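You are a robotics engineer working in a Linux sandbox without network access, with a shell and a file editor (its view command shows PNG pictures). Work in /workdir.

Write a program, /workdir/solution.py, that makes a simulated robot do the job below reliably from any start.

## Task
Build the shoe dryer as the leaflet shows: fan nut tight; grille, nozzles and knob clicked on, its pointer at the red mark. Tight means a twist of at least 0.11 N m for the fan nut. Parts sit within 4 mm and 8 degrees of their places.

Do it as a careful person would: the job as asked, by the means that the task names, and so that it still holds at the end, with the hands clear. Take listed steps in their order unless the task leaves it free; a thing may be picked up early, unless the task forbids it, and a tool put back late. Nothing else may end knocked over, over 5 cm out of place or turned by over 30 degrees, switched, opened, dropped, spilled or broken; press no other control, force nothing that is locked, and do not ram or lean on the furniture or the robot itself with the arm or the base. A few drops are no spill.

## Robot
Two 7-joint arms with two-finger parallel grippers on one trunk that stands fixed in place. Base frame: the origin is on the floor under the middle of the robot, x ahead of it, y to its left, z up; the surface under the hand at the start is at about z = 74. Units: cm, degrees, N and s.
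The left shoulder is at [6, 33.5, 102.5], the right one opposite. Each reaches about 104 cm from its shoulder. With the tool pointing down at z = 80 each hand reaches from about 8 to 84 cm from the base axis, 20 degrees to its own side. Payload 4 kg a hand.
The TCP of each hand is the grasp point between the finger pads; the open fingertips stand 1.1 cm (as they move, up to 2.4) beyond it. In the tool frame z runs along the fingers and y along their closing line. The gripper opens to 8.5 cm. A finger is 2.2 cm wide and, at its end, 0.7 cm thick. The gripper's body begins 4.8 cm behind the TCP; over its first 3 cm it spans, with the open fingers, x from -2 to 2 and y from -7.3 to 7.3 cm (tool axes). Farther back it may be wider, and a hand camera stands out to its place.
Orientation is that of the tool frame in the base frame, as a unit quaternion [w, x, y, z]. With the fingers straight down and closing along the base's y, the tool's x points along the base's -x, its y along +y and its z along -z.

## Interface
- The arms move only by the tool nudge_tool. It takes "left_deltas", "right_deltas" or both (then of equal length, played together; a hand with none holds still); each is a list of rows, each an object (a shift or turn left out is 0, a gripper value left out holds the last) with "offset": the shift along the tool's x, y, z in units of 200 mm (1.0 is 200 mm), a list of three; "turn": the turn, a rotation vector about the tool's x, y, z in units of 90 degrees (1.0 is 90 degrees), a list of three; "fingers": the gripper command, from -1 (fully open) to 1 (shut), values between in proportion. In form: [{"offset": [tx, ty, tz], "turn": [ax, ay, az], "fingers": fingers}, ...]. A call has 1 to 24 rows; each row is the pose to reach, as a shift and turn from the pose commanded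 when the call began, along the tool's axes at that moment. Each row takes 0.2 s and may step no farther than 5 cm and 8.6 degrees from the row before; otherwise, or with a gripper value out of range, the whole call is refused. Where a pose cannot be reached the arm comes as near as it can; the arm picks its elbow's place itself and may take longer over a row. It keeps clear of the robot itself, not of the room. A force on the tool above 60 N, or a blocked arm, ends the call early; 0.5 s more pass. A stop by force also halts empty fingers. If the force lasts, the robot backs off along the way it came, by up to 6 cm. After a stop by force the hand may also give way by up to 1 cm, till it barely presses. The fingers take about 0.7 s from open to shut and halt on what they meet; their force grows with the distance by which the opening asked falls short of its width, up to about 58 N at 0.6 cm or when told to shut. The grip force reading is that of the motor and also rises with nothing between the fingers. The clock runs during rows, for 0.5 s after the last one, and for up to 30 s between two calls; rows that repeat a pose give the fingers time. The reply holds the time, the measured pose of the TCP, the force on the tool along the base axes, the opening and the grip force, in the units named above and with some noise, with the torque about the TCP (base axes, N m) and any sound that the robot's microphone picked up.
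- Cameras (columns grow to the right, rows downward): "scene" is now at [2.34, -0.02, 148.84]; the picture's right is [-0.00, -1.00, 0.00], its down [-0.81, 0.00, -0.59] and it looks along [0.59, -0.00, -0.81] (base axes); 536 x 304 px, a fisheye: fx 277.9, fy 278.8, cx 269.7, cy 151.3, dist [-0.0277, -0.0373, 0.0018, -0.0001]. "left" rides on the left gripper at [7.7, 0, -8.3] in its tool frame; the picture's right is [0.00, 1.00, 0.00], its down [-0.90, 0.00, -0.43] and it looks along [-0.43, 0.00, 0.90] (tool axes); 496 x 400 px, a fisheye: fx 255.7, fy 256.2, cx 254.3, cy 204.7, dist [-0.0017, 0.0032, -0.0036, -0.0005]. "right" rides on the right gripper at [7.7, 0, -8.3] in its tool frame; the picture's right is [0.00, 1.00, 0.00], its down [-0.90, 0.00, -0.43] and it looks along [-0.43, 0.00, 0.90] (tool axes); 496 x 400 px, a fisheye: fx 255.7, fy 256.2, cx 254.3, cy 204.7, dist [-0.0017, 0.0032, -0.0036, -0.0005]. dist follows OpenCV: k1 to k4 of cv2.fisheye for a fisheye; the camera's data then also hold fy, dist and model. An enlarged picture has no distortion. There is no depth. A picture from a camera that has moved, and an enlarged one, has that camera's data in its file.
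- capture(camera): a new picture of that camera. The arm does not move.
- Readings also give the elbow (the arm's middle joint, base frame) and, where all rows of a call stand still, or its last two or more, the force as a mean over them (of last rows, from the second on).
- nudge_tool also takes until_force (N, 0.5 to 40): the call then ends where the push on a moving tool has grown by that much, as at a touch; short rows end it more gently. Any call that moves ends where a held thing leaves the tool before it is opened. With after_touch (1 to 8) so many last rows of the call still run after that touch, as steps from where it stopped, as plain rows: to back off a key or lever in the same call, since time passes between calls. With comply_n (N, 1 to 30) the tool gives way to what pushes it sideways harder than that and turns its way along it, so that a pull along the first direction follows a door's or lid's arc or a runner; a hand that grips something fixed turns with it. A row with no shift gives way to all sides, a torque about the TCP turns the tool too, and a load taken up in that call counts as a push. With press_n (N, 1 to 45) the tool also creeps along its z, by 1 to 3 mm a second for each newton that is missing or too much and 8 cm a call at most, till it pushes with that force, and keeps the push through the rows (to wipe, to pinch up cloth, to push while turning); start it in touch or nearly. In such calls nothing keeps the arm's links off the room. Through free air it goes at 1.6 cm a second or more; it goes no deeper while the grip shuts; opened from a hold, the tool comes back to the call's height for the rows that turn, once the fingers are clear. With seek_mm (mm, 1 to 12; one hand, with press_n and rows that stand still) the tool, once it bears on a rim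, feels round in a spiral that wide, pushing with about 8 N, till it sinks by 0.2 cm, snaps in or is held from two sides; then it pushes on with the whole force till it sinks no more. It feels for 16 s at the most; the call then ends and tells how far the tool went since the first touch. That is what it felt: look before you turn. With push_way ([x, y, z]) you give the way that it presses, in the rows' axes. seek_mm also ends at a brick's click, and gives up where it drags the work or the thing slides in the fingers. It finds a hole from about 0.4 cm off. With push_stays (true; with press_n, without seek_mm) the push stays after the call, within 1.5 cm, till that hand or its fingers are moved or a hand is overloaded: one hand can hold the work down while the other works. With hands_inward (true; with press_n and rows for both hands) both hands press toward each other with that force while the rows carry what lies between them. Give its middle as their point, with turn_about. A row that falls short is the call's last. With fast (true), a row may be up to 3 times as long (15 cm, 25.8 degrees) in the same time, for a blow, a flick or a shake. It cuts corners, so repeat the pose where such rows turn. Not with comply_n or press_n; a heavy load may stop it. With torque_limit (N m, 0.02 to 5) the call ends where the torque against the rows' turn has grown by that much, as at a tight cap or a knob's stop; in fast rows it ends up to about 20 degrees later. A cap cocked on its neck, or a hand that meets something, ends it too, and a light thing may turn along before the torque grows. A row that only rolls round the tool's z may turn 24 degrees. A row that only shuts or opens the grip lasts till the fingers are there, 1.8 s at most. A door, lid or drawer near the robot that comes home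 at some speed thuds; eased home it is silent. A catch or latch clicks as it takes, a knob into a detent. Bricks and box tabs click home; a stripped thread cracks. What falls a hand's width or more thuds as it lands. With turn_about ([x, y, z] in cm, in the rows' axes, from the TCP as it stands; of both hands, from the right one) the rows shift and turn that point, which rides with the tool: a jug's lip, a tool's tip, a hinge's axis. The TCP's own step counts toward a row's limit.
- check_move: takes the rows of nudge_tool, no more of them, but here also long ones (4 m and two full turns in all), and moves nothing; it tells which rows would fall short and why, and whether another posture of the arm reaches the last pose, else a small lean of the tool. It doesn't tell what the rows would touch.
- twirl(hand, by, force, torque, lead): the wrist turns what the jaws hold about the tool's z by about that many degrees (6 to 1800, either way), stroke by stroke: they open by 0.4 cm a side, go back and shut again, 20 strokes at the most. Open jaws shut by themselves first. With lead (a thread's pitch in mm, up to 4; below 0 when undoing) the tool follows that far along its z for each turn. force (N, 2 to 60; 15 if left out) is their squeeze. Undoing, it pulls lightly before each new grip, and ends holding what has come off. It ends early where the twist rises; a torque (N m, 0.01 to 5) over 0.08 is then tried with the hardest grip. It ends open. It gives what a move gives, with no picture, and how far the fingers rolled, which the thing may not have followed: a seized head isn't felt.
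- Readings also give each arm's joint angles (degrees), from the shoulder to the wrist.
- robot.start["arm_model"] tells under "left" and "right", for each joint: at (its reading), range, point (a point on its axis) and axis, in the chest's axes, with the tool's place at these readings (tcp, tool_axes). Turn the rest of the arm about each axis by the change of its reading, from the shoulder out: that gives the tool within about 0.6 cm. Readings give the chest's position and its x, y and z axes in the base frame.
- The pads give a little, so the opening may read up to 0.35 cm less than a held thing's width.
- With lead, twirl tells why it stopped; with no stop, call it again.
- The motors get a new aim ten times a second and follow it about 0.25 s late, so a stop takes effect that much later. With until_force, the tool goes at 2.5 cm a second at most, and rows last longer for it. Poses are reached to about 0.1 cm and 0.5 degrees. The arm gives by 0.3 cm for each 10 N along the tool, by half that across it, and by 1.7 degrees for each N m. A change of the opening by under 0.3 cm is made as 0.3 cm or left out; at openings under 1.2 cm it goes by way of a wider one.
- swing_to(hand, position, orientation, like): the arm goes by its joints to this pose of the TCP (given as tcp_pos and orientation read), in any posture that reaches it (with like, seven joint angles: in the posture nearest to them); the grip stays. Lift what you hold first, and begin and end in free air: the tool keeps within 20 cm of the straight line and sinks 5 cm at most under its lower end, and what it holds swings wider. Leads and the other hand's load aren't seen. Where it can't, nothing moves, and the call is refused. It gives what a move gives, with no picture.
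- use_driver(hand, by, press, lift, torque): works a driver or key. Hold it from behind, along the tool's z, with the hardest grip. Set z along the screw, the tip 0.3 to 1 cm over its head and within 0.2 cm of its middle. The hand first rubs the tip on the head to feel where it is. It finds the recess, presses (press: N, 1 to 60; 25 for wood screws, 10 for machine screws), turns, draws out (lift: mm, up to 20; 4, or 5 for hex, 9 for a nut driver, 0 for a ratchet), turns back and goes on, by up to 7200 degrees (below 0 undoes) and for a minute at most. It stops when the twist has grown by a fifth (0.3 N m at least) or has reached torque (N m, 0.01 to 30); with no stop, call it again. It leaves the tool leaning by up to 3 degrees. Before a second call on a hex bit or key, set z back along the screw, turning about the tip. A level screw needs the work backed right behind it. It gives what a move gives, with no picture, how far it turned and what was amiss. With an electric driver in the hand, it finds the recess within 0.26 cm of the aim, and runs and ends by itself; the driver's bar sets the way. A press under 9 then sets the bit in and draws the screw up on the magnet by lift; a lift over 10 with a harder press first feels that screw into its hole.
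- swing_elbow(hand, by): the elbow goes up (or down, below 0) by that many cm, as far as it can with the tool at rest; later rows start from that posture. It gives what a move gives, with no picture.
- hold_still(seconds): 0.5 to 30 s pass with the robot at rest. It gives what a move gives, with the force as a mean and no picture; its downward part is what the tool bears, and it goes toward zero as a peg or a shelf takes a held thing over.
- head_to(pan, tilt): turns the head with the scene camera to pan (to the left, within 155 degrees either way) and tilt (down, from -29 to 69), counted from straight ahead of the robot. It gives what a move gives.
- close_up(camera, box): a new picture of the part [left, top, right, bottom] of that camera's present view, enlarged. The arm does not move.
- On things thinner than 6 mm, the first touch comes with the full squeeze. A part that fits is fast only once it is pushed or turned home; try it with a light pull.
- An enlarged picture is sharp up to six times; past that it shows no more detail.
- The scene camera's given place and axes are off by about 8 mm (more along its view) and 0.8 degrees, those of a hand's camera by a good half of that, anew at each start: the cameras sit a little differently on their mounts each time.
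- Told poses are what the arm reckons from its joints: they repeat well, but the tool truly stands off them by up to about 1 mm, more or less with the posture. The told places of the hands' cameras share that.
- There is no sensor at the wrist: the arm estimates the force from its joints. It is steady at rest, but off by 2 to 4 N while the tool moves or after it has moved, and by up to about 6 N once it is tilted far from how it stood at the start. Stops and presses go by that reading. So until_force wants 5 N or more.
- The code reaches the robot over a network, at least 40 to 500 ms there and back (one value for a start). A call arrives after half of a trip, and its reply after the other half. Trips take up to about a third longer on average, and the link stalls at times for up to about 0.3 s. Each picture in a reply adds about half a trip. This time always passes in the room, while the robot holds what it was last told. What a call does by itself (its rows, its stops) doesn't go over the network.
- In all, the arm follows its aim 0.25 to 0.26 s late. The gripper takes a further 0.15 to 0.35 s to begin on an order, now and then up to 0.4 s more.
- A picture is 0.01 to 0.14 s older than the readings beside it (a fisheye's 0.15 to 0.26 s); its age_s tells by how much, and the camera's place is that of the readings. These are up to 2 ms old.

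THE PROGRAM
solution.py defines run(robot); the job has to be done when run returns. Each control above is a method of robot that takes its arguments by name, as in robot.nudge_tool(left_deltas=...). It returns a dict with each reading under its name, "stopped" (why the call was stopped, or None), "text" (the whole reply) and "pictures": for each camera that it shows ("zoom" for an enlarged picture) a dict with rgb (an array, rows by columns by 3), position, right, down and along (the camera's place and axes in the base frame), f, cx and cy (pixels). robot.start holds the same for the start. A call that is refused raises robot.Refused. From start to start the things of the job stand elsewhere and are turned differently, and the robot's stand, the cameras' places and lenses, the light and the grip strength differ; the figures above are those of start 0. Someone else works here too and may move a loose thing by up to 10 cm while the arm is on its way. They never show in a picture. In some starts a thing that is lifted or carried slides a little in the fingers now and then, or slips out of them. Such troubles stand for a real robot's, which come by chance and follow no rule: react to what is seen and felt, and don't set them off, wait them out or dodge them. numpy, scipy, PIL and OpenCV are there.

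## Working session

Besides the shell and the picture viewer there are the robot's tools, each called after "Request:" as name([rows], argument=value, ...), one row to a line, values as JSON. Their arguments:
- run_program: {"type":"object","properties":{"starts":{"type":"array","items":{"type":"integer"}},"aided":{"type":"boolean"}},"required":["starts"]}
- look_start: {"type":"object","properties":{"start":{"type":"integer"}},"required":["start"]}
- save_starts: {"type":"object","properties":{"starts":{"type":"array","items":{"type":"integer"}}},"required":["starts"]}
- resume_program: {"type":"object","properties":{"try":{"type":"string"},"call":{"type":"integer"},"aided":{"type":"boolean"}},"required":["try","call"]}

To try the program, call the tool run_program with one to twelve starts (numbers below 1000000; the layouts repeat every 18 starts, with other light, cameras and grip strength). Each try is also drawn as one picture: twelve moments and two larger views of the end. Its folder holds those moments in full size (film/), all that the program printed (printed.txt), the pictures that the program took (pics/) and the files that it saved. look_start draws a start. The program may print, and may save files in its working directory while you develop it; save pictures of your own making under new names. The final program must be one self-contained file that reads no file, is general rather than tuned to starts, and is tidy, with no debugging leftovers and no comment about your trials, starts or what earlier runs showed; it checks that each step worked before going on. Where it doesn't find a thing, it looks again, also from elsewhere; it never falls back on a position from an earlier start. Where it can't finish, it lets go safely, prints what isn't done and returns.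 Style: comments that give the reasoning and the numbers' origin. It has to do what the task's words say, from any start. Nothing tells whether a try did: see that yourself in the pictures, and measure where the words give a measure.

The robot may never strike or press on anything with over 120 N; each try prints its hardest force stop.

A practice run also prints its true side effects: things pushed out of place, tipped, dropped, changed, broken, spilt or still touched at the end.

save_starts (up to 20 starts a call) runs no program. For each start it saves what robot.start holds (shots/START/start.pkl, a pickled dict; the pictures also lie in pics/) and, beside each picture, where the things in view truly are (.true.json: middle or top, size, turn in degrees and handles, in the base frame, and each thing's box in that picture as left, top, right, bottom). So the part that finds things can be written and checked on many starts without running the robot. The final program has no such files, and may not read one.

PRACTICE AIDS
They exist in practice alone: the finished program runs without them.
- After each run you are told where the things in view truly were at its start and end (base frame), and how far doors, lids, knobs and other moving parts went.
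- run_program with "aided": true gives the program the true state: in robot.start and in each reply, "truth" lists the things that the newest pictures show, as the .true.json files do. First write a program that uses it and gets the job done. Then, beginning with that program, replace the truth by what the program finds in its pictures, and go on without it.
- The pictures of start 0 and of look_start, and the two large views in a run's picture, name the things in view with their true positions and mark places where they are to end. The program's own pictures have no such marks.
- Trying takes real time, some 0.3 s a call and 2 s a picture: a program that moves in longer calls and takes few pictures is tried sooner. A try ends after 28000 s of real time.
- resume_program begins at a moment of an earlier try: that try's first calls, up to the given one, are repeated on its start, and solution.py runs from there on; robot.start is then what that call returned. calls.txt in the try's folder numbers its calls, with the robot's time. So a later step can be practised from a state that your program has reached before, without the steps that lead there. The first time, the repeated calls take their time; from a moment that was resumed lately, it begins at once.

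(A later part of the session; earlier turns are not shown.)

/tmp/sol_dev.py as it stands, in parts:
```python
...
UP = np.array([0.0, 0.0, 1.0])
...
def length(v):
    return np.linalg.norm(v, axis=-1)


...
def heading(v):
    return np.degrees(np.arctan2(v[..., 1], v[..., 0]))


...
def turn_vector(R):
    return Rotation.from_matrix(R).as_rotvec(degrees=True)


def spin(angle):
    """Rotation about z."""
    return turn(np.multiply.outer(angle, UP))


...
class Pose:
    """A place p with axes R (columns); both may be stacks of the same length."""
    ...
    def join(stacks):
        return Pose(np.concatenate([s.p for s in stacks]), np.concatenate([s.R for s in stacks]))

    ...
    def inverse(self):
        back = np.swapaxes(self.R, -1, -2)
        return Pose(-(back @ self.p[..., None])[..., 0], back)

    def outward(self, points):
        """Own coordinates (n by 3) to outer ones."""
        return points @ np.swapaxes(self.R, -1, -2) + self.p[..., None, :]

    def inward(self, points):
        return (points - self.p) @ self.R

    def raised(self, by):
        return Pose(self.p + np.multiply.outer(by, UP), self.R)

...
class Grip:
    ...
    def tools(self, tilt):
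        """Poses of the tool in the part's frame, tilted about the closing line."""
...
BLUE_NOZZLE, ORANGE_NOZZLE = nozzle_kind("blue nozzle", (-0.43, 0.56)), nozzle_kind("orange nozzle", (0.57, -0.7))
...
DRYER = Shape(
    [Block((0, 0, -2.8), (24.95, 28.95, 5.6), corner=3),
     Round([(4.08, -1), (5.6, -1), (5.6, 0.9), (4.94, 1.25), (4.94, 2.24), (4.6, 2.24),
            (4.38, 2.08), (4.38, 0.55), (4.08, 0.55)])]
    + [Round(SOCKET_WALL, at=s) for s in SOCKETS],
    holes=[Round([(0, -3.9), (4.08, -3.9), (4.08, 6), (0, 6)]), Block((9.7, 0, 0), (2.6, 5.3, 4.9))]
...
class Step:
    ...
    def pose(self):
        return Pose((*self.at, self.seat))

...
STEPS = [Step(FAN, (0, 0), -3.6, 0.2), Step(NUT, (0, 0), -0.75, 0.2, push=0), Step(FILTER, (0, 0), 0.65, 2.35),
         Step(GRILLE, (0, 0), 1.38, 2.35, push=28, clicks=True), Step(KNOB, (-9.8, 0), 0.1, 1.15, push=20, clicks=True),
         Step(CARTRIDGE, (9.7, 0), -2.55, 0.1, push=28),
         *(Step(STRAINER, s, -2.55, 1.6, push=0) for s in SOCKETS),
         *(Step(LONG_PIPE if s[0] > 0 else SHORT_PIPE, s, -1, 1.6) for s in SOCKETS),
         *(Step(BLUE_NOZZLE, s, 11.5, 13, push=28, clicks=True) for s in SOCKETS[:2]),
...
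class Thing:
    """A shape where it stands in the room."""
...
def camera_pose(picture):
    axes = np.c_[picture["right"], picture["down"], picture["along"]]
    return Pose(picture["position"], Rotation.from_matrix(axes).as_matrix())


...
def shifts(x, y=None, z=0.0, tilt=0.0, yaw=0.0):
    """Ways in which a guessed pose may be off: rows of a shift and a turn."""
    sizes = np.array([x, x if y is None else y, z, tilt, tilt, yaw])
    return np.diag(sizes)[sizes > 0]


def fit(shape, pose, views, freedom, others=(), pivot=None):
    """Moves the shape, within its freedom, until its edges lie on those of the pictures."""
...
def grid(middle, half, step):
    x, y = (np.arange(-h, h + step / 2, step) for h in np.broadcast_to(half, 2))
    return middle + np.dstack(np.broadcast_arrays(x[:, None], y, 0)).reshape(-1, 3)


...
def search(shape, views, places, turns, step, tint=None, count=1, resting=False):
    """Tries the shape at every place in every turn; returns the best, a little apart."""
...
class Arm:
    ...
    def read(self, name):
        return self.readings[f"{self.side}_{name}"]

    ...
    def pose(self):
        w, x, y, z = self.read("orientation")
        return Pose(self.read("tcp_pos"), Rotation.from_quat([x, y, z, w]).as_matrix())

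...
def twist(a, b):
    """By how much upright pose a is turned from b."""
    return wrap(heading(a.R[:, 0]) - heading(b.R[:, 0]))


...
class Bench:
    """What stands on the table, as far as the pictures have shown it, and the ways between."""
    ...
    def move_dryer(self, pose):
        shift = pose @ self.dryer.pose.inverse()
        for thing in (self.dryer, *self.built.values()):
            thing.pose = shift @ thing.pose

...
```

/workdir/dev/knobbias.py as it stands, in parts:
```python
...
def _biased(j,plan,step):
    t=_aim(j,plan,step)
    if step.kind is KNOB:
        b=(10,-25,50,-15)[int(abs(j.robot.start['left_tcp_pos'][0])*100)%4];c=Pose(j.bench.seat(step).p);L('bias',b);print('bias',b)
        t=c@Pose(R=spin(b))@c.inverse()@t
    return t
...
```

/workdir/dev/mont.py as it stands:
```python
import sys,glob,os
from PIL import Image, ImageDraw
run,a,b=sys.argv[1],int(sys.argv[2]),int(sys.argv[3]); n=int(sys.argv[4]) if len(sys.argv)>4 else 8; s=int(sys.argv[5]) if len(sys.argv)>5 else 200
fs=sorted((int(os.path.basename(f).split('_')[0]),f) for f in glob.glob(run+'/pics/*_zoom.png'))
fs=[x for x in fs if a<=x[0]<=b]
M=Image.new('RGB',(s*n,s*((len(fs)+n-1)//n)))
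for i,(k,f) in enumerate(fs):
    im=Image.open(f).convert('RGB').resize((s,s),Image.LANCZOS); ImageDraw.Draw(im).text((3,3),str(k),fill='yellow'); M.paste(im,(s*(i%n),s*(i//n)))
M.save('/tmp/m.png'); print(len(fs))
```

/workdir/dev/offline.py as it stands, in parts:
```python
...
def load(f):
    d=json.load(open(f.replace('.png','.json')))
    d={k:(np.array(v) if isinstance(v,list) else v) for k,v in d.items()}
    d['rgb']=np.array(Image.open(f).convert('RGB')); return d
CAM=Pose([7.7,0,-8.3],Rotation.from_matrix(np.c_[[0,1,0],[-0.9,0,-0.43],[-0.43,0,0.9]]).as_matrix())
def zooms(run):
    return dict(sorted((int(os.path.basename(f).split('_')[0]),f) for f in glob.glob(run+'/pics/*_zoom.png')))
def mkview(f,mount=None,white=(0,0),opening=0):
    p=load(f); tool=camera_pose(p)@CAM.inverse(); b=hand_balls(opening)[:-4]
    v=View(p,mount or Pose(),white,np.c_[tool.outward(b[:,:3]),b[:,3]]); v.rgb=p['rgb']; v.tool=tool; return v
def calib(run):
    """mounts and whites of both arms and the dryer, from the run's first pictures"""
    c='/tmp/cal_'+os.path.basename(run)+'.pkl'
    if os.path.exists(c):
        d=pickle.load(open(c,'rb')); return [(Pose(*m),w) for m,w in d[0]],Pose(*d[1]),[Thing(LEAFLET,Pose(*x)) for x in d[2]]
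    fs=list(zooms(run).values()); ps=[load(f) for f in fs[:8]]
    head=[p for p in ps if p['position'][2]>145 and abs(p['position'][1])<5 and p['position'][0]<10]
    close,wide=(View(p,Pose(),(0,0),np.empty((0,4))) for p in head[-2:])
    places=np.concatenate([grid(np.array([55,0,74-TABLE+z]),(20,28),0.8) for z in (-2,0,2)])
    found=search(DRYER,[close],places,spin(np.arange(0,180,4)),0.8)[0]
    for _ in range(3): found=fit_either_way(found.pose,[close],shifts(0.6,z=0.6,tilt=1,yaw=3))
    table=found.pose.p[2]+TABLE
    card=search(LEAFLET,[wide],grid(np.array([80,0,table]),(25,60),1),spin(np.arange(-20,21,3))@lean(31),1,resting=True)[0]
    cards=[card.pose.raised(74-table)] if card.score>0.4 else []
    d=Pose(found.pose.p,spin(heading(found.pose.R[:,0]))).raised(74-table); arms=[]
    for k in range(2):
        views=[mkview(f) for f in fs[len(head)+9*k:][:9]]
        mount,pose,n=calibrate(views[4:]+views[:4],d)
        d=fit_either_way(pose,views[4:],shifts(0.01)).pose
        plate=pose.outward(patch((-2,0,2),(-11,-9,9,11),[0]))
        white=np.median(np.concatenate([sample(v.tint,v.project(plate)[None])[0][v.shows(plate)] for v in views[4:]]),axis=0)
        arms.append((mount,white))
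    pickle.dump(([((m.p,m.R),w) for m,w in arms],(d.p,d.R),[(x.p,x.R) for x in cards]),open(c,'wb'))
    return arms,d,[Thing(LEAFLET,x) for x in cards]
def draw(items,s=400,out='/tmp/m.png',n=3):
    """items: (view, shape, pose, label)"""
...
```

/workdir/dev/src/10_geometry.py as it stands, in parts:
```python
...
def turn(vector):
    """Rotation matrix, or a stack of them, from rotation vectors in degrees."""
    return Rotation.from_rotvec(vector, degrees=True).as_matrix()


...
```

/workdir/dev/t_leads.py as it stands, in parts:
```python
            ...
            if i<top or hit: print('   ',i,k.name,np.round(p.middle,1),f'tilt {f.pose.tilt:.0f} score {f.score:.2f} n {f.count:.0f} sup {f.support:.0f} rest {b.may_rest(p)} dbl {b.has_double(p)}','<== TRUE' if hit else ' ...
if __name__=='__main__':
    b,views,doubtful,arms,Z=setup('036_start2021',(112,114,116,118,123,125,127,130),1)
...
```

View /tmp/m.png

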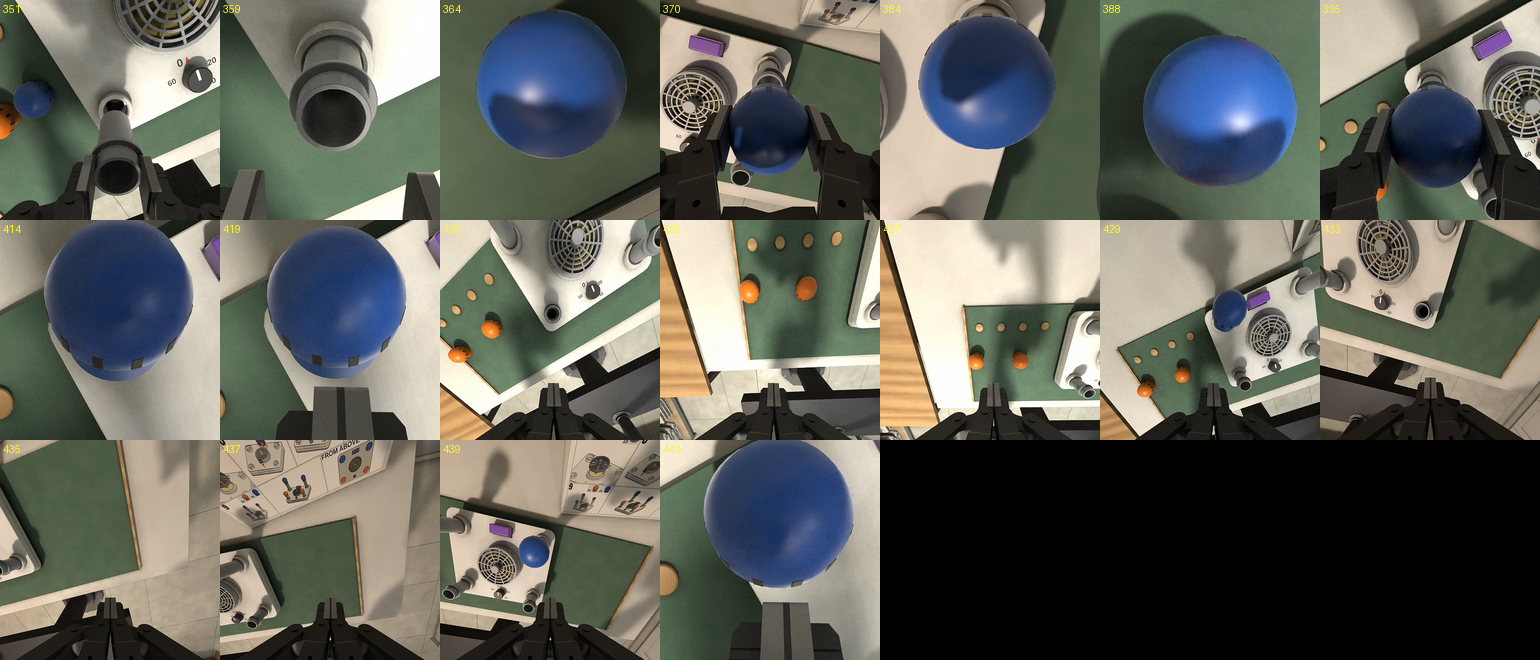

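```bash
cd /workdir/dev; cat > t_2034.py <<'E'
from offline import *
run='../runs/039_start2034'
arms,d,cards=calib(run); Z=zooms(run)
print(d.p,heading(d.R[:,0]))
items=[]
for k,a,st in ((370,1,STEPS[14]),(395,0,STEPS[15])):
    v=mkview(Z[k],*arms[a],opening=5.1)
    tool=v.tool
    print(k,'tool',tool.p.round(2),'tilt',round(180-tool.tilt,1),v.size)
    seat=d@st.pose
    f=fit(BLUE_NOZZLE.shape,seat.raised(7),[v],shifts(0.5,z=0.7,tilt=4),pivot=3.5*UP)
    print(' nozzle',f.pose.p.round(2),f.pose.tilt,f.score,f.count, 'in tool',tool.inward(f.pose.outward((3.5*UP)[None])[0]).round(2))
    part=Thing(BLUE_NOZZLE.shape,f.pose)
    fd=fit(DRYER,d,[v],shifts(0.4,yaw=0.3),[part],st.pose.p); print(' dryer',fd.score,(fd.pose.p-d.p).round(2))
    pipe=fd.pose@Pose((*st.at,-1))
    for fr in (shifts(0.05,tilt=1),shifts(0.05,tilt=2.5)):
        fp=fit(LONG_PIPE.shape,pipe,[v],fr,[part],np.zeros(3)); print(' pipe',fp.score,fp.count,fp.pose.tilt,(fp.pose.p+14*fp.pose.axis-seat.p).round(2))
    items+=[(v,BLUE_NOZZLE.shape,f.pose,str(k)),(v,LONG_PIPE.shape,fp.pose,str(k))]
draw(items,s=600,n=2)
E
python3 t_2034.py
```

```text
[58.97845973 -7.0141035  80.42509779] -0.015195591384864994
370 tool [ 67.48 -17.79 103.36] tilt 10.1 [496 496]
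 nozzle [ 67.38 -17.84  98.87] 0.40707130023571475 0.6758920246056315 174 in tool [-0.28 -0.01  0.96]
 dryer 0.4534944696955032 [ 0.26 -0.07  0.  ]
 pipe 0.7325684242583445 106 0.6687074453676429 [ 0.07 -0.02  1.5 ]
 pipe 0.7300029013382557 106 0.7044527873554943 [ 0.06 -0.02  1.5 ]
395 tool [ 67.55   3.76 103.46] tilt 19.2 [496 496]
 nozzle [67.65  3.67 98.8 ] 1.531476507147062 0.6587407518358337 160 in tool [-0.17  0.07  1.17]
 dryer 0.4617751290171436 [0.12 0.01 0.  ]
 pipe 0.7099996917655562 65 0.2673641457114681 [ 0.07 -0.04  1.5 ]
 pipe 0.7103913955976993 65 0.2869597023079054 [ 0.07 -0.04  1.5 ]
```

View /tmp/m.png

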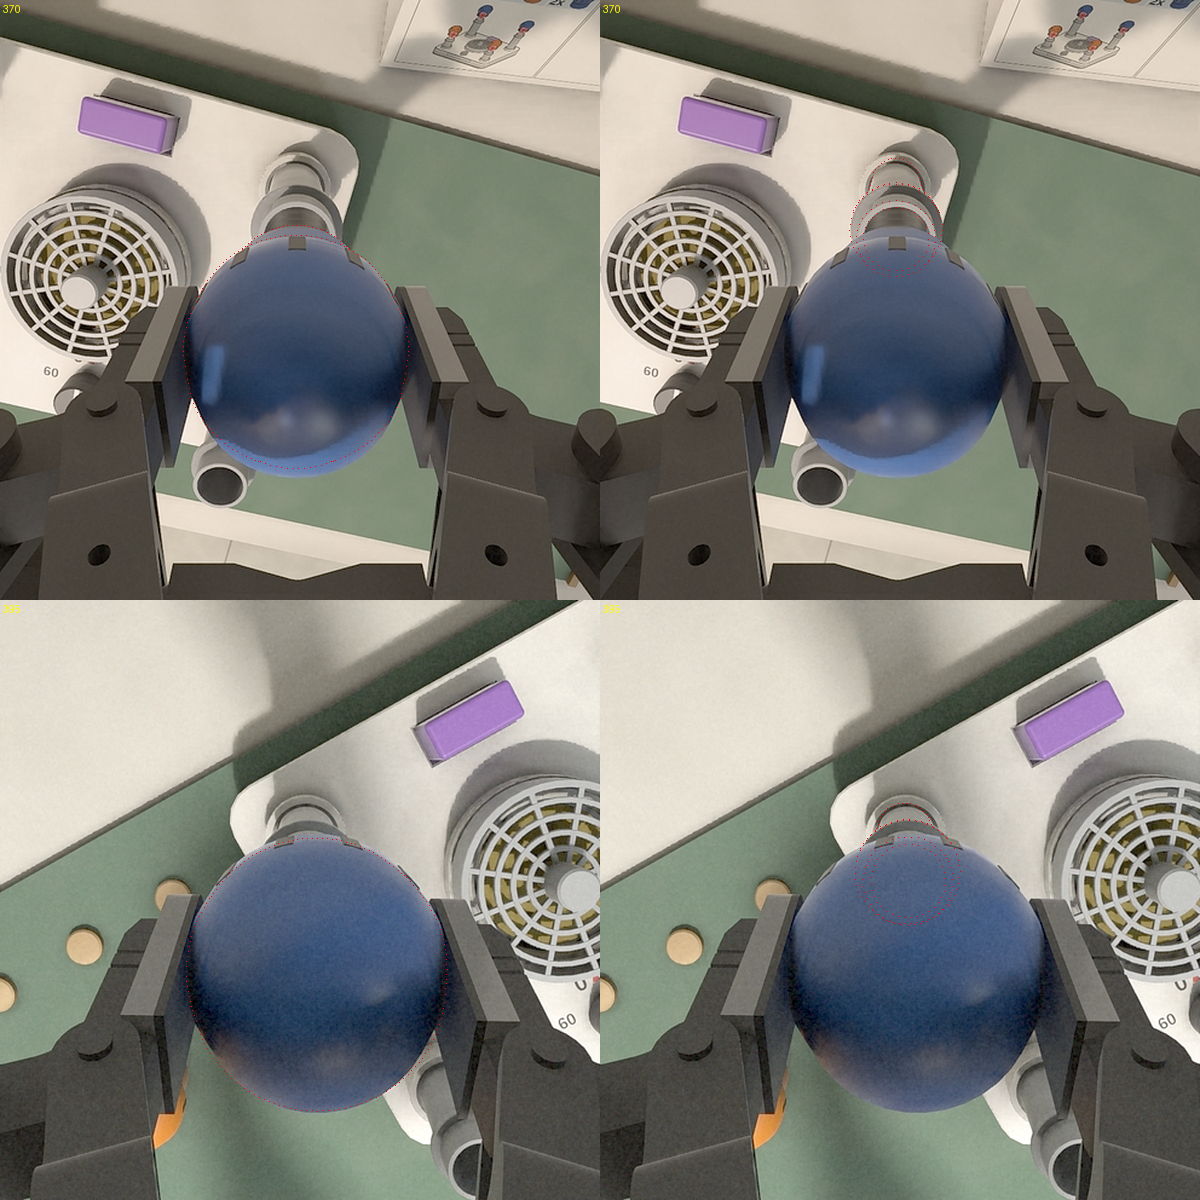

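```bash
cd /workdir; ls runs/*/log.txt | awk -F/ '{print $2}' | cut -d_ -f1 | uniq -c | tail -22 | tr '\n' ';'; echo; grep -h "see_load.*nozzle" runs/03[0-8]*/log.txt runs/02[6-9]*/log.txt | sed -E 's/.*see_load //' | awk '{print}' | python3 -c "
import sys,re,numpy as np
R=[]
for l in sys.stdin:
    m=re.search(r'score ([\d.]+).*moved (\[.*?\]) (\[.*?\])',l); R.append([float(m[1]),*eval(m[2]),*eval(m[3])])
R=np.array(R); t=np.hypot(R[:,4],R[:,5]); xy=np.hypot(R[:,1],R[:,2])
print(len(R)); print('tilt',np.percentile(t,[10,50,75,90,95,99,100]).round(1)); print('xy',np.percentile(xy,[10,50,75,90,95,99,100]).round(2)); print('score',np.percentile(R[:,0],[0,10,50,90]).round(2))
"; grep -h -B8 -A4 "seek_mm" runs/03[0-8]*/log.txt runs/02[6-9]*/log.txt | grep -E "see_load|seek_mm" | grep -A1 "see_load" | cut -c1-200 | head -60
```

```text
     12 013;      6 014;      8 015;      2 016;     12 017;     12 018;      8 019;      6 020;      9 021;      1 022;      1 023;      1 024;      9 025;      4 034;      6 035;      2 037;      6 038;
31
tilt [0.2 0.7 0.8 1.  1.  1.8 2.2]
xy [0.03 0.09 0.12 0.14 0.16 0.16 0.16]
score [0.67 0.68 0.74 0.75]grep: runs/02[6-9]*/log.txt: No such file or directory
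grep: runs/02[6-9]*/log.txt: No such file or directory
```

```bash
cd /workdir; cat > /tmp/nz.py <<'E'
import re,glob,numpy as np
rows=[]
for f in sorted(glob.glob('runs/*/log.txt')):
    run=f.split('/')[1]
    if int(run[:3])<13: continue
    cur=None
    for l in open(f):
        if ' plan ' in l:
            m=re.search(r'plan (\w+) tilt (\d+)',l); cur=dict(run=run,side=m[1],tilt=int(m[2]),seek=None,load=None)
        if cur is None: continue
        if 'see_load' in l and 'nozzle' in l:
            m=re.search(r'score ([\d.]+).*moved (\[.*?\]) (\[.*?\])(.*)',l); cur['load']=(float(m[1]),eval(m[2]),eval(m[3]),m[4].strip())
        if 'seek_mm' in l: cur['seek']=l.strip()[-150:]
        if 'inserted' in l and cur['load']:
            cur['ins']=l.strip(); rows.append(cur); cur=None
print(len(rows))
from collections import Counter
print(Counter((r['tilt'],bool(r['seek'])) for r in rows))
for tl in (0,10,19,28):
    t=[np.hypot(*r['load'][2][:2]) for r in rows if r['tilt']==tl]
    if t: print(tl,len(t),np.percentile(t,[50,90,99,100]).round(1))
for r in rows:
    if r['seek'] or np.hypot(*r['load'][2][:2])>2: print(r['run'],r['tilt'],r['load'],r['seek'],r['ins'])
E
python3 /tmp/nz.py | cut -c1-400
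```

```text
126
Counter({(0, False): 88, (10, False): 28, (19, False): 10})
0 88 [0.8 1.3 1.8 2. ]
10 28 [0.6 0.9 1.3 1.4]
19 10 [1.3 2.5 3.1 3.2]
016_start4 19 (0.65, [-0.24, -0.03, 0.12], [-0.8, 3.1, -0.0], 'err[-0.06, 0.03, 0.1] truetilt 0') None [419 909s]   inserted gap 0.59 xy [0.1, -0.01] home False
018_start1 19 (0.59, [-0.14, 0.19, 0.15], [1.7, 1.7, 0.0], 'err[0.01, 0.14, 0.27] truetilt 0') None [353 925s]   inserted gap 0.37 xy [-0.01, 0.02] home True
018_start14 19 (0.59, [-0.03, 0.07, -0.16], [1.5, 1.5, 0.0], 'err[0.07, -0.04, -0.09] truetilt 1') None [337 823s]   inserted gap -0.07 xy [0.18, -0.09] home True
035_start3006 19 (0.68, [-0.09, 0.11, -0.02], [1.1, 1.9, -0.0], 'err[0.03, 0.06, 0.04] truetilt 1') None [498 1220s]   inserted gap 0.10 xy [-0.04, 0.01] home True
```

```bash
cd /workdir/dev; cat > t_2034b.py <<'E'
from offline import *
import offline
st,rec=pickle.load(open('../runs/038_start1004/rec.pkl','rb'))
def cam(side):
    w,x,y,z=st[side+'_orientation']; tool=Pose(st[side+'_tcp_pos'],Rotation.from_quat([x,y,z,w]).as_matrix())
    return tool.inverse()@camera_pose(st['pictures'][side])
print(cam('left').p,cam('left').R.round(3),cam('right').p)
offline.CAM=cam('left')
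run='../runs/039_start2034'
arms,d,cards=calib(run); Z=zooms(run)
items=[]
for k,a,tilt in ((370,1,10),(395,0,19)):
    v=mkview(Z[k],*arms[a],opening=5.1); tool=v.tool
    g=BLUE_NOZZLE.grips[0]; grasp=g.tools(tilt)[0]
    pose=tool@grasp.inverse()
    freedom = shifts(0.2, 0.12, 0.7) @ np.kron(np.eye(2), tool.R.T)
    for tl in (6,3,0.1):
        fr = np.r_[freedom, [np.r_[0, 0, 0, tl * tool.R[:, 1]]]]
        f=fit(BLUE_NOZZLE.shape,pose,[v],fr,pivot=3.5*UP)
        print(k,tl,'guess tilt %.1f'%pose.tilt,'score %.2f'%f.score,f.count,(f.pose.p-pose.p).round(2),turn_vector(f.pose.R@pose.R.T).round(1))
        items.append((v,BLUE_NOZZLE.shape,f.pose,f'{k} {tl}'))
draw(items,s=500,n=3)
E
python3 t_2034b.py
```

```text
[ 7.71 -0.03 -8.35] [[ 0.001 -0.903 -0.429]
 [ 1.     0.002 -0.001]
 [ 0.002 -0.429  0.903]] [ 7.73 -0.03 -8.38]
370 6 guess tilt 0.3 score 0.65 180 [-0.15 -0.01  0.24] [ 0.1 -0.2  0. ]
370 3 guess tilt 0.3 score 0.65 180 [-0.15 -0.01  0.24] [ 0.1 -0.2  0. ]
370 0.1 guess tilt 0.3 score 0.65 180 [-0.16 -0.01  0.25] [ 0. -0.  0.]
395 6 guess tilt 0.1 score 0.72 157 [-0.37  0.21 -0.04] [ 3.7  6.3 -0. ]
395 3 guess tilt 0.1 score 0.67 159 [-0.1   0.02 -0.12] [ 0.8  1.3 -0. ]
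395 0.1 guess tilt 0.1 score 0.63 163 [-0.03 -0.02 -0.13] [ 0.  0. -0.]
```

```bash
cd /workdir; grep -h "see_load.*truetilt" runs/0{1,2,3}*/log.txt | sed -E 's/.*see_load ([a-z ]+) score.*truetilt ([0-9.]+).*/\1 \2/' | python3 -c "
import sys,collections
D=collections.defaultdict(collections.Counter)
for l in sys.stdin:
    *n,t=l.split(); D[' '.join(n)][round(float(t))]+=1
for k,v in D.items(): print(k,sorted(v.items()))
"
cd dev; cat > t_nz.py <<'E'
from offline import *
import offline,re
from multiprocessing import Pool
st,rec=pickle.load(open('../runs/038_start1004/rec.pkl','rb'))
w,x,y,z=st['left_orientation']; offline.CAM=Pose(st['left_tcp_pos'],Rotation.from_quat([x,y,z,w]).as_matrix()).inverse()@camera_pose(st['pictures']['left'])
def one(run):
    out=[]
    try: arms,d,cards=calib(run)
    except Exception as e: return out
    for k,f in zooms(run).items():
        j=json.load(open(f.replace('.png','.json')))
        tool=camera_pose({a:np.array(b) for a,b in j.items() if a in('position','right','down','along')})@offline.CAM.inverse()
        tilt=min((0,10,19,28),key=lambda t:abs(180-tool.tilt-t))
        for s in STEPS[14:]:
            g=s.kind.grips[0]; pose=tool@g.tools(tilt)[0].inverse()
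            if abs(180-tool.tilt-tilt)<1 and length((pose.p-(d@s.pose).raised(7).p)*[.5,.5,1])<0.6:
                best=None
                for a in (0,1):
                    v=mkview(f,*arms[a],opening=5.1)
                    freedom = shifts(0.2, 0.12, 0.7) @ np.kron(np.eye(2), tool.R.T)
                    fs=[fit(s.kind.shape,pose,[v],np.r_[freedom,[np.r_[0,0,0,tl*tool.R[:,1]]]],pivot=3.5*UP) for tl in (6,3,2,0.1)]
                    if a==(0 if s.at[1]>0 else 1): best=fs
                if best[0].score>0.45:
                    out.append((run,k,tilt,[(round(float(f.score),2),round(float(f.pose.tilt),1),round(float(length((f.pose.p-pose.p)[:2])),2)) for f in best]))
    return out
if __name__=='__main__':
    runs=[r for r in sorted(glob.glob('../runs/0*')) if r.split('/')[-1][:3] in('026','030','036','039','035','038')]
    with Pool(4) as p: R=sum(p.map(one,runs),[])
    pickle.dump(R,open('/tmp/nz.pkl','wb'))
    for tl in (0,10,19,28):
        r=[x for x in R if x[2]==tl]
        if r: print(tl,len(r),[np.percentile([x[3][i][1] for x in r],[50,90,100]).round(1).tolist() for i in range(3)])
    for x in R:
        if x[3][0][1]>2.2: print(x)
E
nproc; timeout 570 python3 t_nz.py
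```

```text
fan wheel [(0, 78), (1, 48), (4, 1), (5, 6), (6, 4), (91, 1)]
fan nut [(0, 35), (1, 18), (2, 1), (91, 1), (179, 1), (180, 1)]
filter [(0, 51), (1, 16)]
grille [(0, 48), (1, 13)]
knob [(0, 42), (1, 15), (3, 2), (10, 1), (20, 1), (89, 1), (90, 2), (91, 1), (92, 2), (180, 1)]
cartridge [(0, 41), (1, 16), (3, 1), (89, 1), (90, 7)]
strainer [(0, 150), (1, 49), (2, 3), (32, 1), (41, 1), (86, 1), (89, 1), (90, 4), (91, 2), (177, 1), (178, 1), (179, 2), (180, 1)]
long pipe [(0, 45), (1, 23), (5, 1), (90, 1)]
short pipe [(0, 27), (1, 40)]
blue nozzle [(0, 48), (1, 17), (3, 1)]
2
0 110 [[0.8, 1.6, 5.8], [0.8, 1.3, 3.4], [0.7, 1.1, 2.2]]
10 43 [[0.5, 1.1, 2.7], [0.5, 1.0, 2.6], [0.5, 1.0, 2.5]]
19 13 [[2.8, 6.9, 7.9], [0.6, 1.5, 2.4], [0.5, 0.9, 1.0]]
('../runs/026_start2002', 424, 0, [(0.57, 3.8, 0.53), (0.47, 0.9, 0.28), (0.48, 0.7, 0.28), (0.48, 0.2, 0.28)])
('../runs/030_start2011', 471, 0, [(0.64, 5.8, 0.57), (0.67, 2.2, 0.58), (0.68, 1.6, 0.58), (0.69, 0.1, 0.45)])
('../runs/030_start2014', 413, 19, [(0.62, 2.8, 0.45), (0.61, 1.1, 0.37), (0.59, 0.5, 0.34), (0.61, 0.2, 0.33)])
('../runs/030_start2016', 446, 19, [(0.77, 5.6, 0.32), (0.71, 1.3, 0.05), (0.71, 0.8, 0.03), (0.71, 0.4, 0.06)])
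('../runs/030_start2019', 426, 10, [(0.65, 2.7, 0.32), (0.65, 2.6, 0.32), (0.65, 2.5, 0.31), (0.51, 0.5, 0.17)])
('../runs/035_start3005', 456, 0, [(0.68, 2.6, 0.51), (0.69, 2.1, 0.51), (0.7, 1.5, 0.5), (0.68, 0.2, 0.47)])
('../runs/035_start3006', 532, 19, [(0.69, 3.5, 0.18), (0.63, 2.4, 0.14), (0.63, 0.9, 0.1), (0.61, 0.2, 0.14)])
('../runs/035_start3006', 557, 10, [(0.61, 2.7, 0.32), (0.53, 0.6, 0.16), (0.53, 0.5, 0.16), (0.51, 0.2, 0.15)])
('../runs/036_start2022', 444, 0, [(0.67, 4.8, 0.22), (0.69, 1.5, 0.23), (0.68, 1.3, 0.22), (0.65, 0.2, 0.2)])
('../runs/036_start2025', 467, 19, [(0.49, 3.1, 0.57), (0.48, 0.5, 0.42), (0.44, 0.2, 0.4), (0.45, 0.1, 0.39)])
('../runs/036_start2027', 518, 19, [(0.63, 3.1, 0.07), (0.63, 1.5, 0.07), (0.63, 1.0, 0.1), (0.61, 0.5, 0.13)])
('../runs/039_start2032', 405, 19, [(0.7, 7.9, 0.15), (0.66, 0.8, 0.58), (0.51, 0.6, 0.21), (0.66, 0.6, 0.6)])
('../runs/039_start2033', 506, 0, [(0.69, 3.8, 0.55), (0.68, 2.4, 0.56), (0.67, 1.8, 0.55), (0.68, 0.3, 0.45)])
('../runs/039_start2034', 395, 19, [(0.72, 7.2, 0.43), (0.67, 1.5, 0.1), (0.63, 0.3, 0.05), (0.63, 0.1, 0.03)])
('../runs/039_start2035', 507, 0, [(0.48, 2.3, 0.2), (0.49, 2.1, 0.2), (0.47, 1.6, 0.2), (0.44, 0.4, 0.17)])
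('../runs/039_start2037', 467, 0, [(0.45, 4.0, 0.31), (0.45, 3.4, 0.3), (0.42, 2.2, 0.28), (0.39, 0.4, 0.2)])
('../runs/039_start2040', 414, 0, [(0.73, 4.0, 0.24), (0.68, 1.2, 0.24), (0.69, 1.1, 0.23), (0.66, 0.0, 0.21)])
```

```bash
cd /workdir; cat > /tmp/sk.py <<'E'
import re,glob
for f in sorted(glob.glob('runs/*/log.txt')):
    run=f.split('/')[1]
    if int(run[:3])<10: continue
    L=open(f).read().split('\n'); step=''
    for i,l in enumerate(L):
        if '== step' in l: step=l.split('step')[1]
        if 'seek_mm' in l:
            t0=int(re.search(r' (\d+)s\]',L[i-1])[1]); t1=int(re.search(r' (\d+)s\]',l)[1])
            print(run,step,f'{t1-t0}s',re.search(r"z ([\d.]+)",L[i-1]+' z 0')[1],l.split('}')[1][:170])
            for m in L[i+1:i+6]:
                if re.search('leaned|inserted|TROUBLE',m): print('      ',m[:110])
E
python3 /tmp/sk.py | head -90
```

```text
014_start0  8 strainer 4s 85.0  z 84.47 F [-1.6, -1.9, 0.7] stopped in row 2 (left hand): it sank and bears again, or is held from two sides; the commanded pose is now th
014_start13  4 knob 4s 84.49  z 83.8 F [-1.2, -0.1, 1.7] stopped in row 2 (right hand): it sank and bears again, or is held from two sides; the commanded pose is now t
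       [148 481s]   leaned gap 0.08 click False lastF [-4.6, -3.9, 17.2]
016_start4  9 strainer 4s 84.84  z 84.23 F [0.0, 0.4, 3.8] stopped in row 2 (left hand): it sank and bears again, or is held from two sides; the commanded pose is now th
       [320 742s]   inserted gap 3.16 xy [-0.2, 0.04] home True
016_start7  7 strainer 7s 84.41  z 84.4 F [-0.7, 0.4, 0.6] stopped in row 2 (right hand): the force on the tool passed its limit at 60 N (the readings are from after the
       [285 724s]   inserted gap 3.73 xy [-0.19, -0.2] home True
017_start0  8 strainer 8s 84.89  z 84.5 F [-1.3, -0.6, -0.9] stopped in row 2 (left hand): it sank and bears again, or is held from two sides; the commanded pose is now th
       [240 593s]   inserted gap 3.38 xy [-0.39, 0.37] home True
017_start0  8 strainer 12s 84.82  z 84.5 F [-1.0, -1.4, -0.5] stopped in row 2 (left hand): it sank and bears again, or is held from two sides; the commanded pose is now th
       [356 862s]   inserted gap 3.35 xy [-0.23, 0.29] home True
017_start11  8 strainer 6s 84.82  z 84.32 F [-0.2, 1.0, -0.3] stopped in row 2 (left hand): it sank and bears again, or is held from two sides; the commanded pose is now th
       [247 651s]   inserted gap 3.23 xy [-0.37, 0.21] home True
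017_start12  8 strainer 9s 84.68  z 84.26 F [1.4, -0.3, 2.2] stopped in row 2 (left hand): it sank and bears again, or is held from two sides; the commanded pose is now th
       [226 680s]   inserted gap 3.20 xy [-0.05, 0.16] home True
017_start13  8 strainer 8s 84.61  z 84.27 F [-0.2, 0.6, 1.9] stopped in row 2 (left hand): it sank and bears again, or is held from two sides; the commanded pose is now th
       [253 699s]   inserted gap 3.28 xy [-0.13, 0.14] home True
025_start1019  10 long pipe 9s 97.12  z 94.7 F [2.0, -0.3, 0.5] stopped in row 2 (right hand): it sank and bears again, or is held from two sides; the commanded pose is now t
       [291 714s]   leaned gap -0.01 click False lastF [-0.2, -1.2, 17.2]
       [291 714s]   inserted gap -0.01 xy [-0.16, -0.26] home True
```

```bash
cd /workdir/dev; cat > t_2034c.py <<'E'
from offline import *
import offline
run='../runs/039_start2034'
arms,d,cards=calib(run); Z=zooms(run)
ks=[k for k in Z if k>420]
P={k:load(Z[k]) for k in ks}
ov=[k for k in ks if abs(P[k]['f']/P[ks[0]]['f']-1)<0.03 and P[k]['position'][2]>110]
print(ov)
b=Bench(d,cards)
for s in STEPS[:15]: b.built[s]=Thing(s.kind.shape,b.seat(s),s.kind)
groups=[ov[i:i+8] for i in range(0,len(ov),8)]
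acc=[]
for g in groups:
    vs=[mkview(Z[k],*arms[i//4]) for i,k in enumerate(g)]
    f=fit(DRYER,d,vs,shifts(0.4,yaw=1.5),list(b.built.values()))
    f2=fit(DRYER,d,acc+vs,shifts(0.4,yaw=1.5),list(b.built.values()))
    r=search(DRYER,acc+vs,grid(d.p,12,0.6),spin(np.arange(-30,31,2))@d.R,0.6)[0]
    print(g[0],g[-1],np.round(P[g[0]]['position'],1),np.round(P[g[1]]['position'],1),'%.2f %.2f'%(f.score,f2.score),(f2.pose.p-d.p).round(2),'search',(r.pose.p-d.p).round(1),round(float(twist(r.pose,d))),'%.2f'%r.score,flush=True)
    acc=vs if not acc else []
E
timeout 570 python3 t_2034c.py
```

```text
[423, 425, 427, 429, 433, 435, 437, 439, 450, 474, 476, 478, 480, 484, 486, 488, 490, 496, 498, 500, 502, 506, 508, 510, 512, 522, 554, 556, 558, 560, 564, 567, 569, 571, 576, 578, 580, 582, 586, 588, 590, 593, 603, 636, 638, 640, 642, 647, 649, 651, 653, 658, 660, 663, 665, 669, 671, 673, 675, 685, 715, 717, 719, 721, 725, 728, 730, 732, 737, 739, 741, 743, 747, 749, 751, 753, 763, 794, 796, 798, 800, 804, 806, 808, 810, 815, 817, 819, 821, 825, 827, 829, 831, 842, 883, 885, 887, 889, 893, 895, 897, 899, 905, 907, 909, 911, 915, 917, 919, 921, 926, 928, 930, 932, 936, 938, 940, 942, 947, 949, 951, 953, 957, 959, 961, 963]
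423 439 [ 50.8   3.7 115.6] [ 51.7  30.5 115.6] 0.67 0.67 [0.14 0.   0.  ] search [-0. -0.  0.] 0 0.64
450 488 [ 57.8   8.6 110.7] [ 50.9   3.8 115.6] 0.58 0.63 [0.13 0.01 0.  ] search [-0. -0.  0.] 0 0.67
490 510 [ 75.3  -8.8 115.5] [ 51.    3.8 115.6] 0.50 0.50 [ 0.14 -0.    0.  ] search [-0. -0.  0.] 0 0.51
512 567 [ 71.5 -19.9 115.6] [ 57.8   8.6 110.8] 0.49 0.50 [0.13 0.01 0.  ] search [-0. -0.  0.] 0 0.58
569 588 [ 75.3 -57.4 115.7] [ 75.3  -8.8 115.8] 0.46 0.46 [ 0.12 -0.01  0.  ] search [-0. -0.  0.] 0 0.50
590 647 [ 71.7 -46.1 115.5] [ 71.6 -19.9 115.6] 0.47 0.46 [0.13 0.   0.  ] search [-0. -0.  0.] 0 0.57
649 669 [ 36.1 -63.  115.4] [ 75.4 -57.3 115.5] 0.39 0.39 [ 0.12 -0.03  0.  ] search [-0. -0.  0.] 0 0.50
671 721 [ 51.5 -46.6 115.6] [ 71.6 -46.  115.6] 0.37 0.37 [0.11 0.01 0.  ] search [-0. -0.  0.] 0 0.52
725 743 [ 51.4 -19.3 115.4] [ 36.4 -63.  115.4] 0.27 0.27 [ 0.38 -0.12  0.  ] search [ 0.6 -0.   0. ] 0 0.41
747 798 [ 51.3 -19.4 115.6] [ 51.5 -46.6 115.6] 0.32 0.28 [0.49 0.29 0.  ] search [ 0.6 -0.   0. ] 0 0.48
800 819 [ 72.   -2.6 114.8] [ 51.6 -19.4 115.5] 0.35 0.35 [ 0.25 -0.06  0.  ] search [-0. -0.  0.] 0 0.53
821 885 [ 67.6   6.3 115.9] [ 51.4 -19.4 115.5] 0.40 0.38 [ 0.21 -0.03  0.  ] search [-0. -0.  0.] 0 0.57
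887 907 [ 77.2  44.5 115.7] [ 71.7  -2.6 115.1] 0.40 0.40 [ 0.32 -0.06  0.  ] search [-0. -0.  0.] 0 0.52
909 928 [ 71.5  31.  115.6] [ 69.    5.8 115.8] 0.44 0.41 [ 0.24 -0.    0.  ] search [-0. -0.  0.] 0 0.59
930 949 [ 71.4  30.5 115.5] [ 68.9   5.  115.7] 0.46 0.46 [0.19 0.01 0.  ] search [-0. -0.  0.] 0 0.56
951 963 [ 71.4  31.6 115.5] [ 69.1   6.4 115.9] 0.51 0.48 [0.18 0.01 0.  ] search [-0. -0.  0.] 0 0.60
```

```bash
cd /workdir/dev; python3 - <<'E'
import re
s=open('t_2034c.py').read()
s=s.replace("groups=[ov[i:i+8] for i in range(0,len(ov),8)]","ov=[k for k in ov if k not in (450,522,603,685,763,842)]; groups=[ov[i:i+8] for i in range(0,len(ov),8)]").replace("print(ov)","").replace("acc=vs if not acc else []","acc=vs if abs(P[g[1]]['position'][0]-51.5)<3 and g[0] not in(423,) and g[0]<900 else []")
open('t_2034c.py','w').write(s)
E
timeout 570 python3 t_2034c.py; cd ..; python3 dev/mont.py runs/039_start2034 794 921 10 150
```

```text
423 439 [ 50.8   3.7 115.6] [ 51.7  30.5 115.6] 0.67 0.67 [0.14 0.   0.  ] search [-0. -0.  0.] 0 0.64
474 490 [ 50.9   3.8 115.6] [ 37.4  47.2 115.5] 0.62 0.62 [ 0.16 -0.01  0.  ] search [-0. -0.  0.] 0 0.63
496 512 [ 51.    3.8 115.6] [ 51.8  30.6 115.6] 0.66 0.66 [0.14 0.01 0.  ] search [-0. -0.  0.] 0 0.64
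554 571 [ 51.    3.8 115.6] [ 37.4  47.3 115.6] 0.62 0.64 [0.15 0.   0.  ] search [-0. -0.  0.] 0 0.68
576 593 [ 50.9   3.7 115.4] [ 51.8  30.6 115.5] 0.68 0.68 [ 0.14 -0.    0.  ] search [-0. -0.  0.] 0 0.64
636 653 [ 51.1   3.8 115.4] [ 37.4  47.3 115.4] 0.62 0.65 [ 0.15 -0.01  0.  ] search [-0. -0.  0.] 0 0.68
658 675 [ 50.7   3.8 115.6] [ 51.8  30.5 115.6] 0.67 0.67 [0.13 0.   0.  ] search [-0. -0.  0.] 0 0.64
715 732 [ 50.7   3.7 115.7] [ 37.4  47.3 115.5] 0.61 0.65 [ 0.14 -0.    0.  ] search [-0. -0.  0.] 0 0.68
737 753 [ 50.9   3.8 115.3] [ 51.9  30.5 115.6] 0.66 0.66 [0.14 0.   0.  ] search [-0. -0.  0.] 0 0.64
794 810 [ 50.9   3.8 115.7] [ 37.4  47.1 115.6] 0.63 0.65 [ 0.14 -0.    0.  ] search [-0. -0.  0.] 0 0.68
815 831 [ 50.8   3.7 115.5] [ 51.8  30.5 115.6] 0.65 0.65 [0.14 0.01 0.  ] search [-0. -0.  0.] 0 0.64
883 899 [ 50.6   3.8 115.4] [ 37.1  47.3 115.6] 0.59 0.63 [0.15 0.01 0.  ] search [-0. -0.  0.] 0 0.67
905 921 [ 50.2   4.  115.4] [ 51.5  30.9 115.5] 0.66 0.66 [0.14 0.01 0.  ] search [-0. -0.  0.] 0 0.65
926 942 [ 50.5   3.4 115.6] [ 51.4  30.2 115.6] 0.67 0.67 [0.15 0.01 0.  ] search [-0. -0.  0.] 0 0.64
947 963 [ 50.5   4.7 115.6] [ 51.4  31.6 115.5] 0.65 0.65 [0.14 0.   0.  ] search [-0. -0.  0.] 0 0.65
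49
```

View /tmp/m.png

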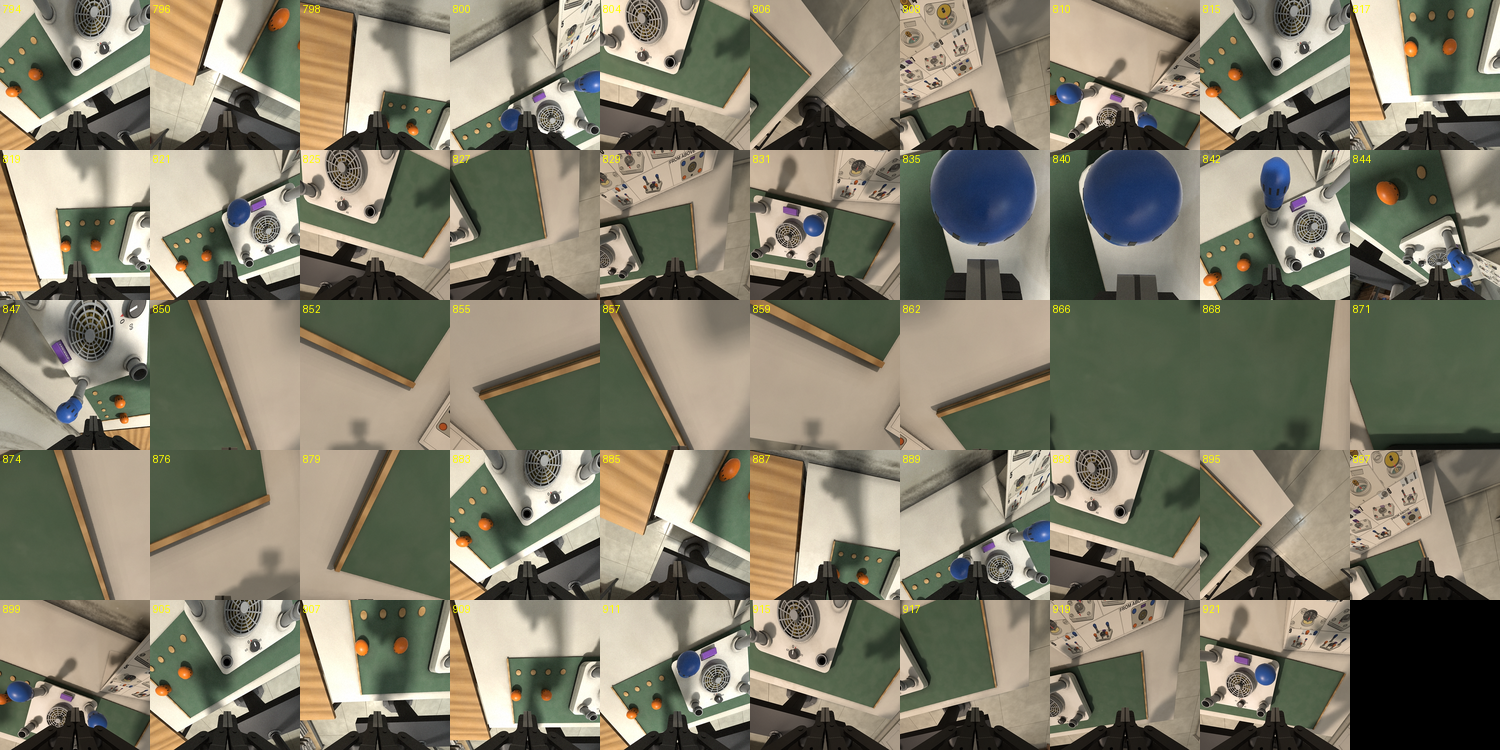

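```bash
cd /workdir/dev; python3 - <<'E'
from offline import *
rng=np.random.default_rng(1)
for trial in range(3):
    b=Bench(Pose((59,-7,80.4),spin(rng.uniform(-10,10))),[]); out=[]
    for n in range(1,36):
        p=b.dryer.pose; b.move_dryer(Pose(p.p,turn(np.array([0,0,rng.normal(0,.1)]))@p.R))
        if n in(10,21,26,28,30,31,32,33): out.append((n,'%.0e'%np.abs(b.dryer.pose.R@b.dryer.pose.R.T-np.eye(3)).max()))
    print(out)
E
sed -n 1,110p src/10_geometry.py; grep -n "inverse()" src/*.py | cut -c1-170
```

```text
[(10, '3e-12'), (21, '5e-07'), (26, '1e-04'), (28, '1e-03'), (30, '1e-02'), (31, '3e-02'), (32, '1e-01'), (33, '3e-01')]
[(10, '2e-11'), (21, '3e-06'), (26, '8e-04'), (28, '7e-03'), (30, '6e-02'), (31, '2e-01'), (32, '4e-01'), (33, '8e-01')]
[(10, '2e-11'), (21, '3e-06'), (26, '8e-04'), (28, '7e-03'), (30, '6e-02'), (31, '2e-01'), (32, '5e-01'), (33, '8e-01')]


# ---------------------------------------------------------------------------- geometry

UP = np.array([0.0, 0.0, 1.0])
DOWN_AXES = np.diag([-1.0, 1.0, -1.0])  # the tool pointing down, closing along y


def length(v):
    return np.linalg.norm(v, axis=-1)


def unit(v):
    return v / (length(v)[..., None] + 1e-12)


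def dot(a, b):
    return np.sum(a * b, axis=-1)


def wrap(angle):
    return (angle + 180) % 360 - 180


def heading(v):
    return np.degrees(np.arctan2(v[..., 1], v[..., 0]))


def turn(vector):
    """Rotation matrix, or a stack of them, from rotation vectors in degrees."""
    return Rotation.from_rotvec(vector, degrees=True).as_matrix()


def turn_vector(R):
    return Rotation.from_matrix(R).as_rotvec(degrees=True)


def spin(angle):
    """Rotation about z."""
    return turn(np.multiply.outer(angle, UP))


def lean(angle):
    """Rotation about y."""
    return turn(np.multiply.outer(angle, [0.0, 1.0, 0.0]))


class Pose:
    """A place p with axes R (columns); both may be stacks of the same length."""

    def __init__(self, p=(0, 0, 0), R=np.eye(3)):
        p, R = np.asarray(p, float), np.asarray(R, float)
        stack = np.broadcast_shapes(p.shape[:-1], R.shape[:-2])
        self.p, self.R = np.broadcast_to(p, stack + (3,)), np.broadcast_to(R, stack + (3, 3))

    def __matmul__(self, other):
        return Pose(self.p + (self.R @ other.p[..., None])[..., 0], self.R @ other.R)

    def __getitem__(self, index):
        return Pose(self.p[index], self.R[index])

    def __len__(self):
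        return len(self.p)

    @staticmethod
    def join(stacks):
        return Pose(np.concatenate([s.p for s in stacks]), np.concatenate([s.R for s in stacks]))

    @property
    def axis(self):
        return self.R[..., 2]

    @property
    def tilt(self):
        return np.degrees(np.arccos(np.clip(self.axis[..., 2], -1, 1)))

    def inverse(self):
        back = np.swapaxes(self.R, -1, -2)
        return Pose(-(back @ self.p[..., None])[..., 0], back)

    def outward(self, points):
        """Own coordinates (n by 3) to outer ones."""
        return points @ np.swapaxes(self.R, -1, -2) + self.p[..., None, :]

    def inward(self, points):
        return (points - self.p) @ self.R

    def raised(self, by):
        return Pose(self.p + np.multiply.outer(by, UP), self.R)

    def backed(self, by):
        return self @ Pose(-np.multiply.outer(by, UP))

    def at_height(self, z):
        return self.raised(z - self.p[..., 2])


class Round:
    """A solid of revolution about z, from its outline (r, z) taken anticlockwise."""

    CELL, BORDER = 0.025, 3.0

    def __init__(self, outline, at=(0, 0), painted=(), faint=()):
        self.corners = np.array(outline, float)
        self.at = np.array([*at, 0.0])
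        self.painted = painted  # circles (r, z) where only the colour changes
        self.faint = faint  # the like, but they show only from close by
        rim = spin(np.arange(0, 360, 15))[:, 0]
        rings = np.concatenate([np.linspace(a, b, int(length(b - a) / 2) + 1, endpoint=False)
                                for a, b in zip(self.corners, np.roll(self.corners, -1, 0))])
src/40_arm.py:43:        self.camera = self.pose.inverse() @ camera_pose(self.lens)  # in the tool frame, as told
src/40_arm.py:141:            rows = way[k].inverse() @ way[k + 1:k + 22]
src/50_bench.py:82:        shift = pose @ self.dryer.pose.inverse()
src/50_bench.py:334:                    goal = places[b] @ grasps[0] @ grasps[a].inverse()
src/50_bench.py:412:            balls = laden_balls(plan.grip.width, Thing(plan.part.shape, plan.grasp.inverse()))
src/60_job.py:177:        arm.load = Thing(part.shape, Pose(-short * [1, 0, 1]) @ plan.grasp.inverse(), part.kind)
src/60_job.py:188:        self.travel(arm, goal @ arm.load.pose.inverse())
src/60_job.py:203:            arm.load.pose = tool.inverse() @ found.pose
src/60_job.py:218:        tool = goal @ arm.load.pose.inverse()
src/60_job.py:230:        spun = bench.seat(step).inverse() @ plan.goal
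src/60_job.py:244:        tool = seat @ Pose(R=spun.R) @ arm.load.pose.inverse()
src/60_job.py:330:            arm.follow(shaft @ turns @ shaft.inverse() @ arm.pose, 1)
```

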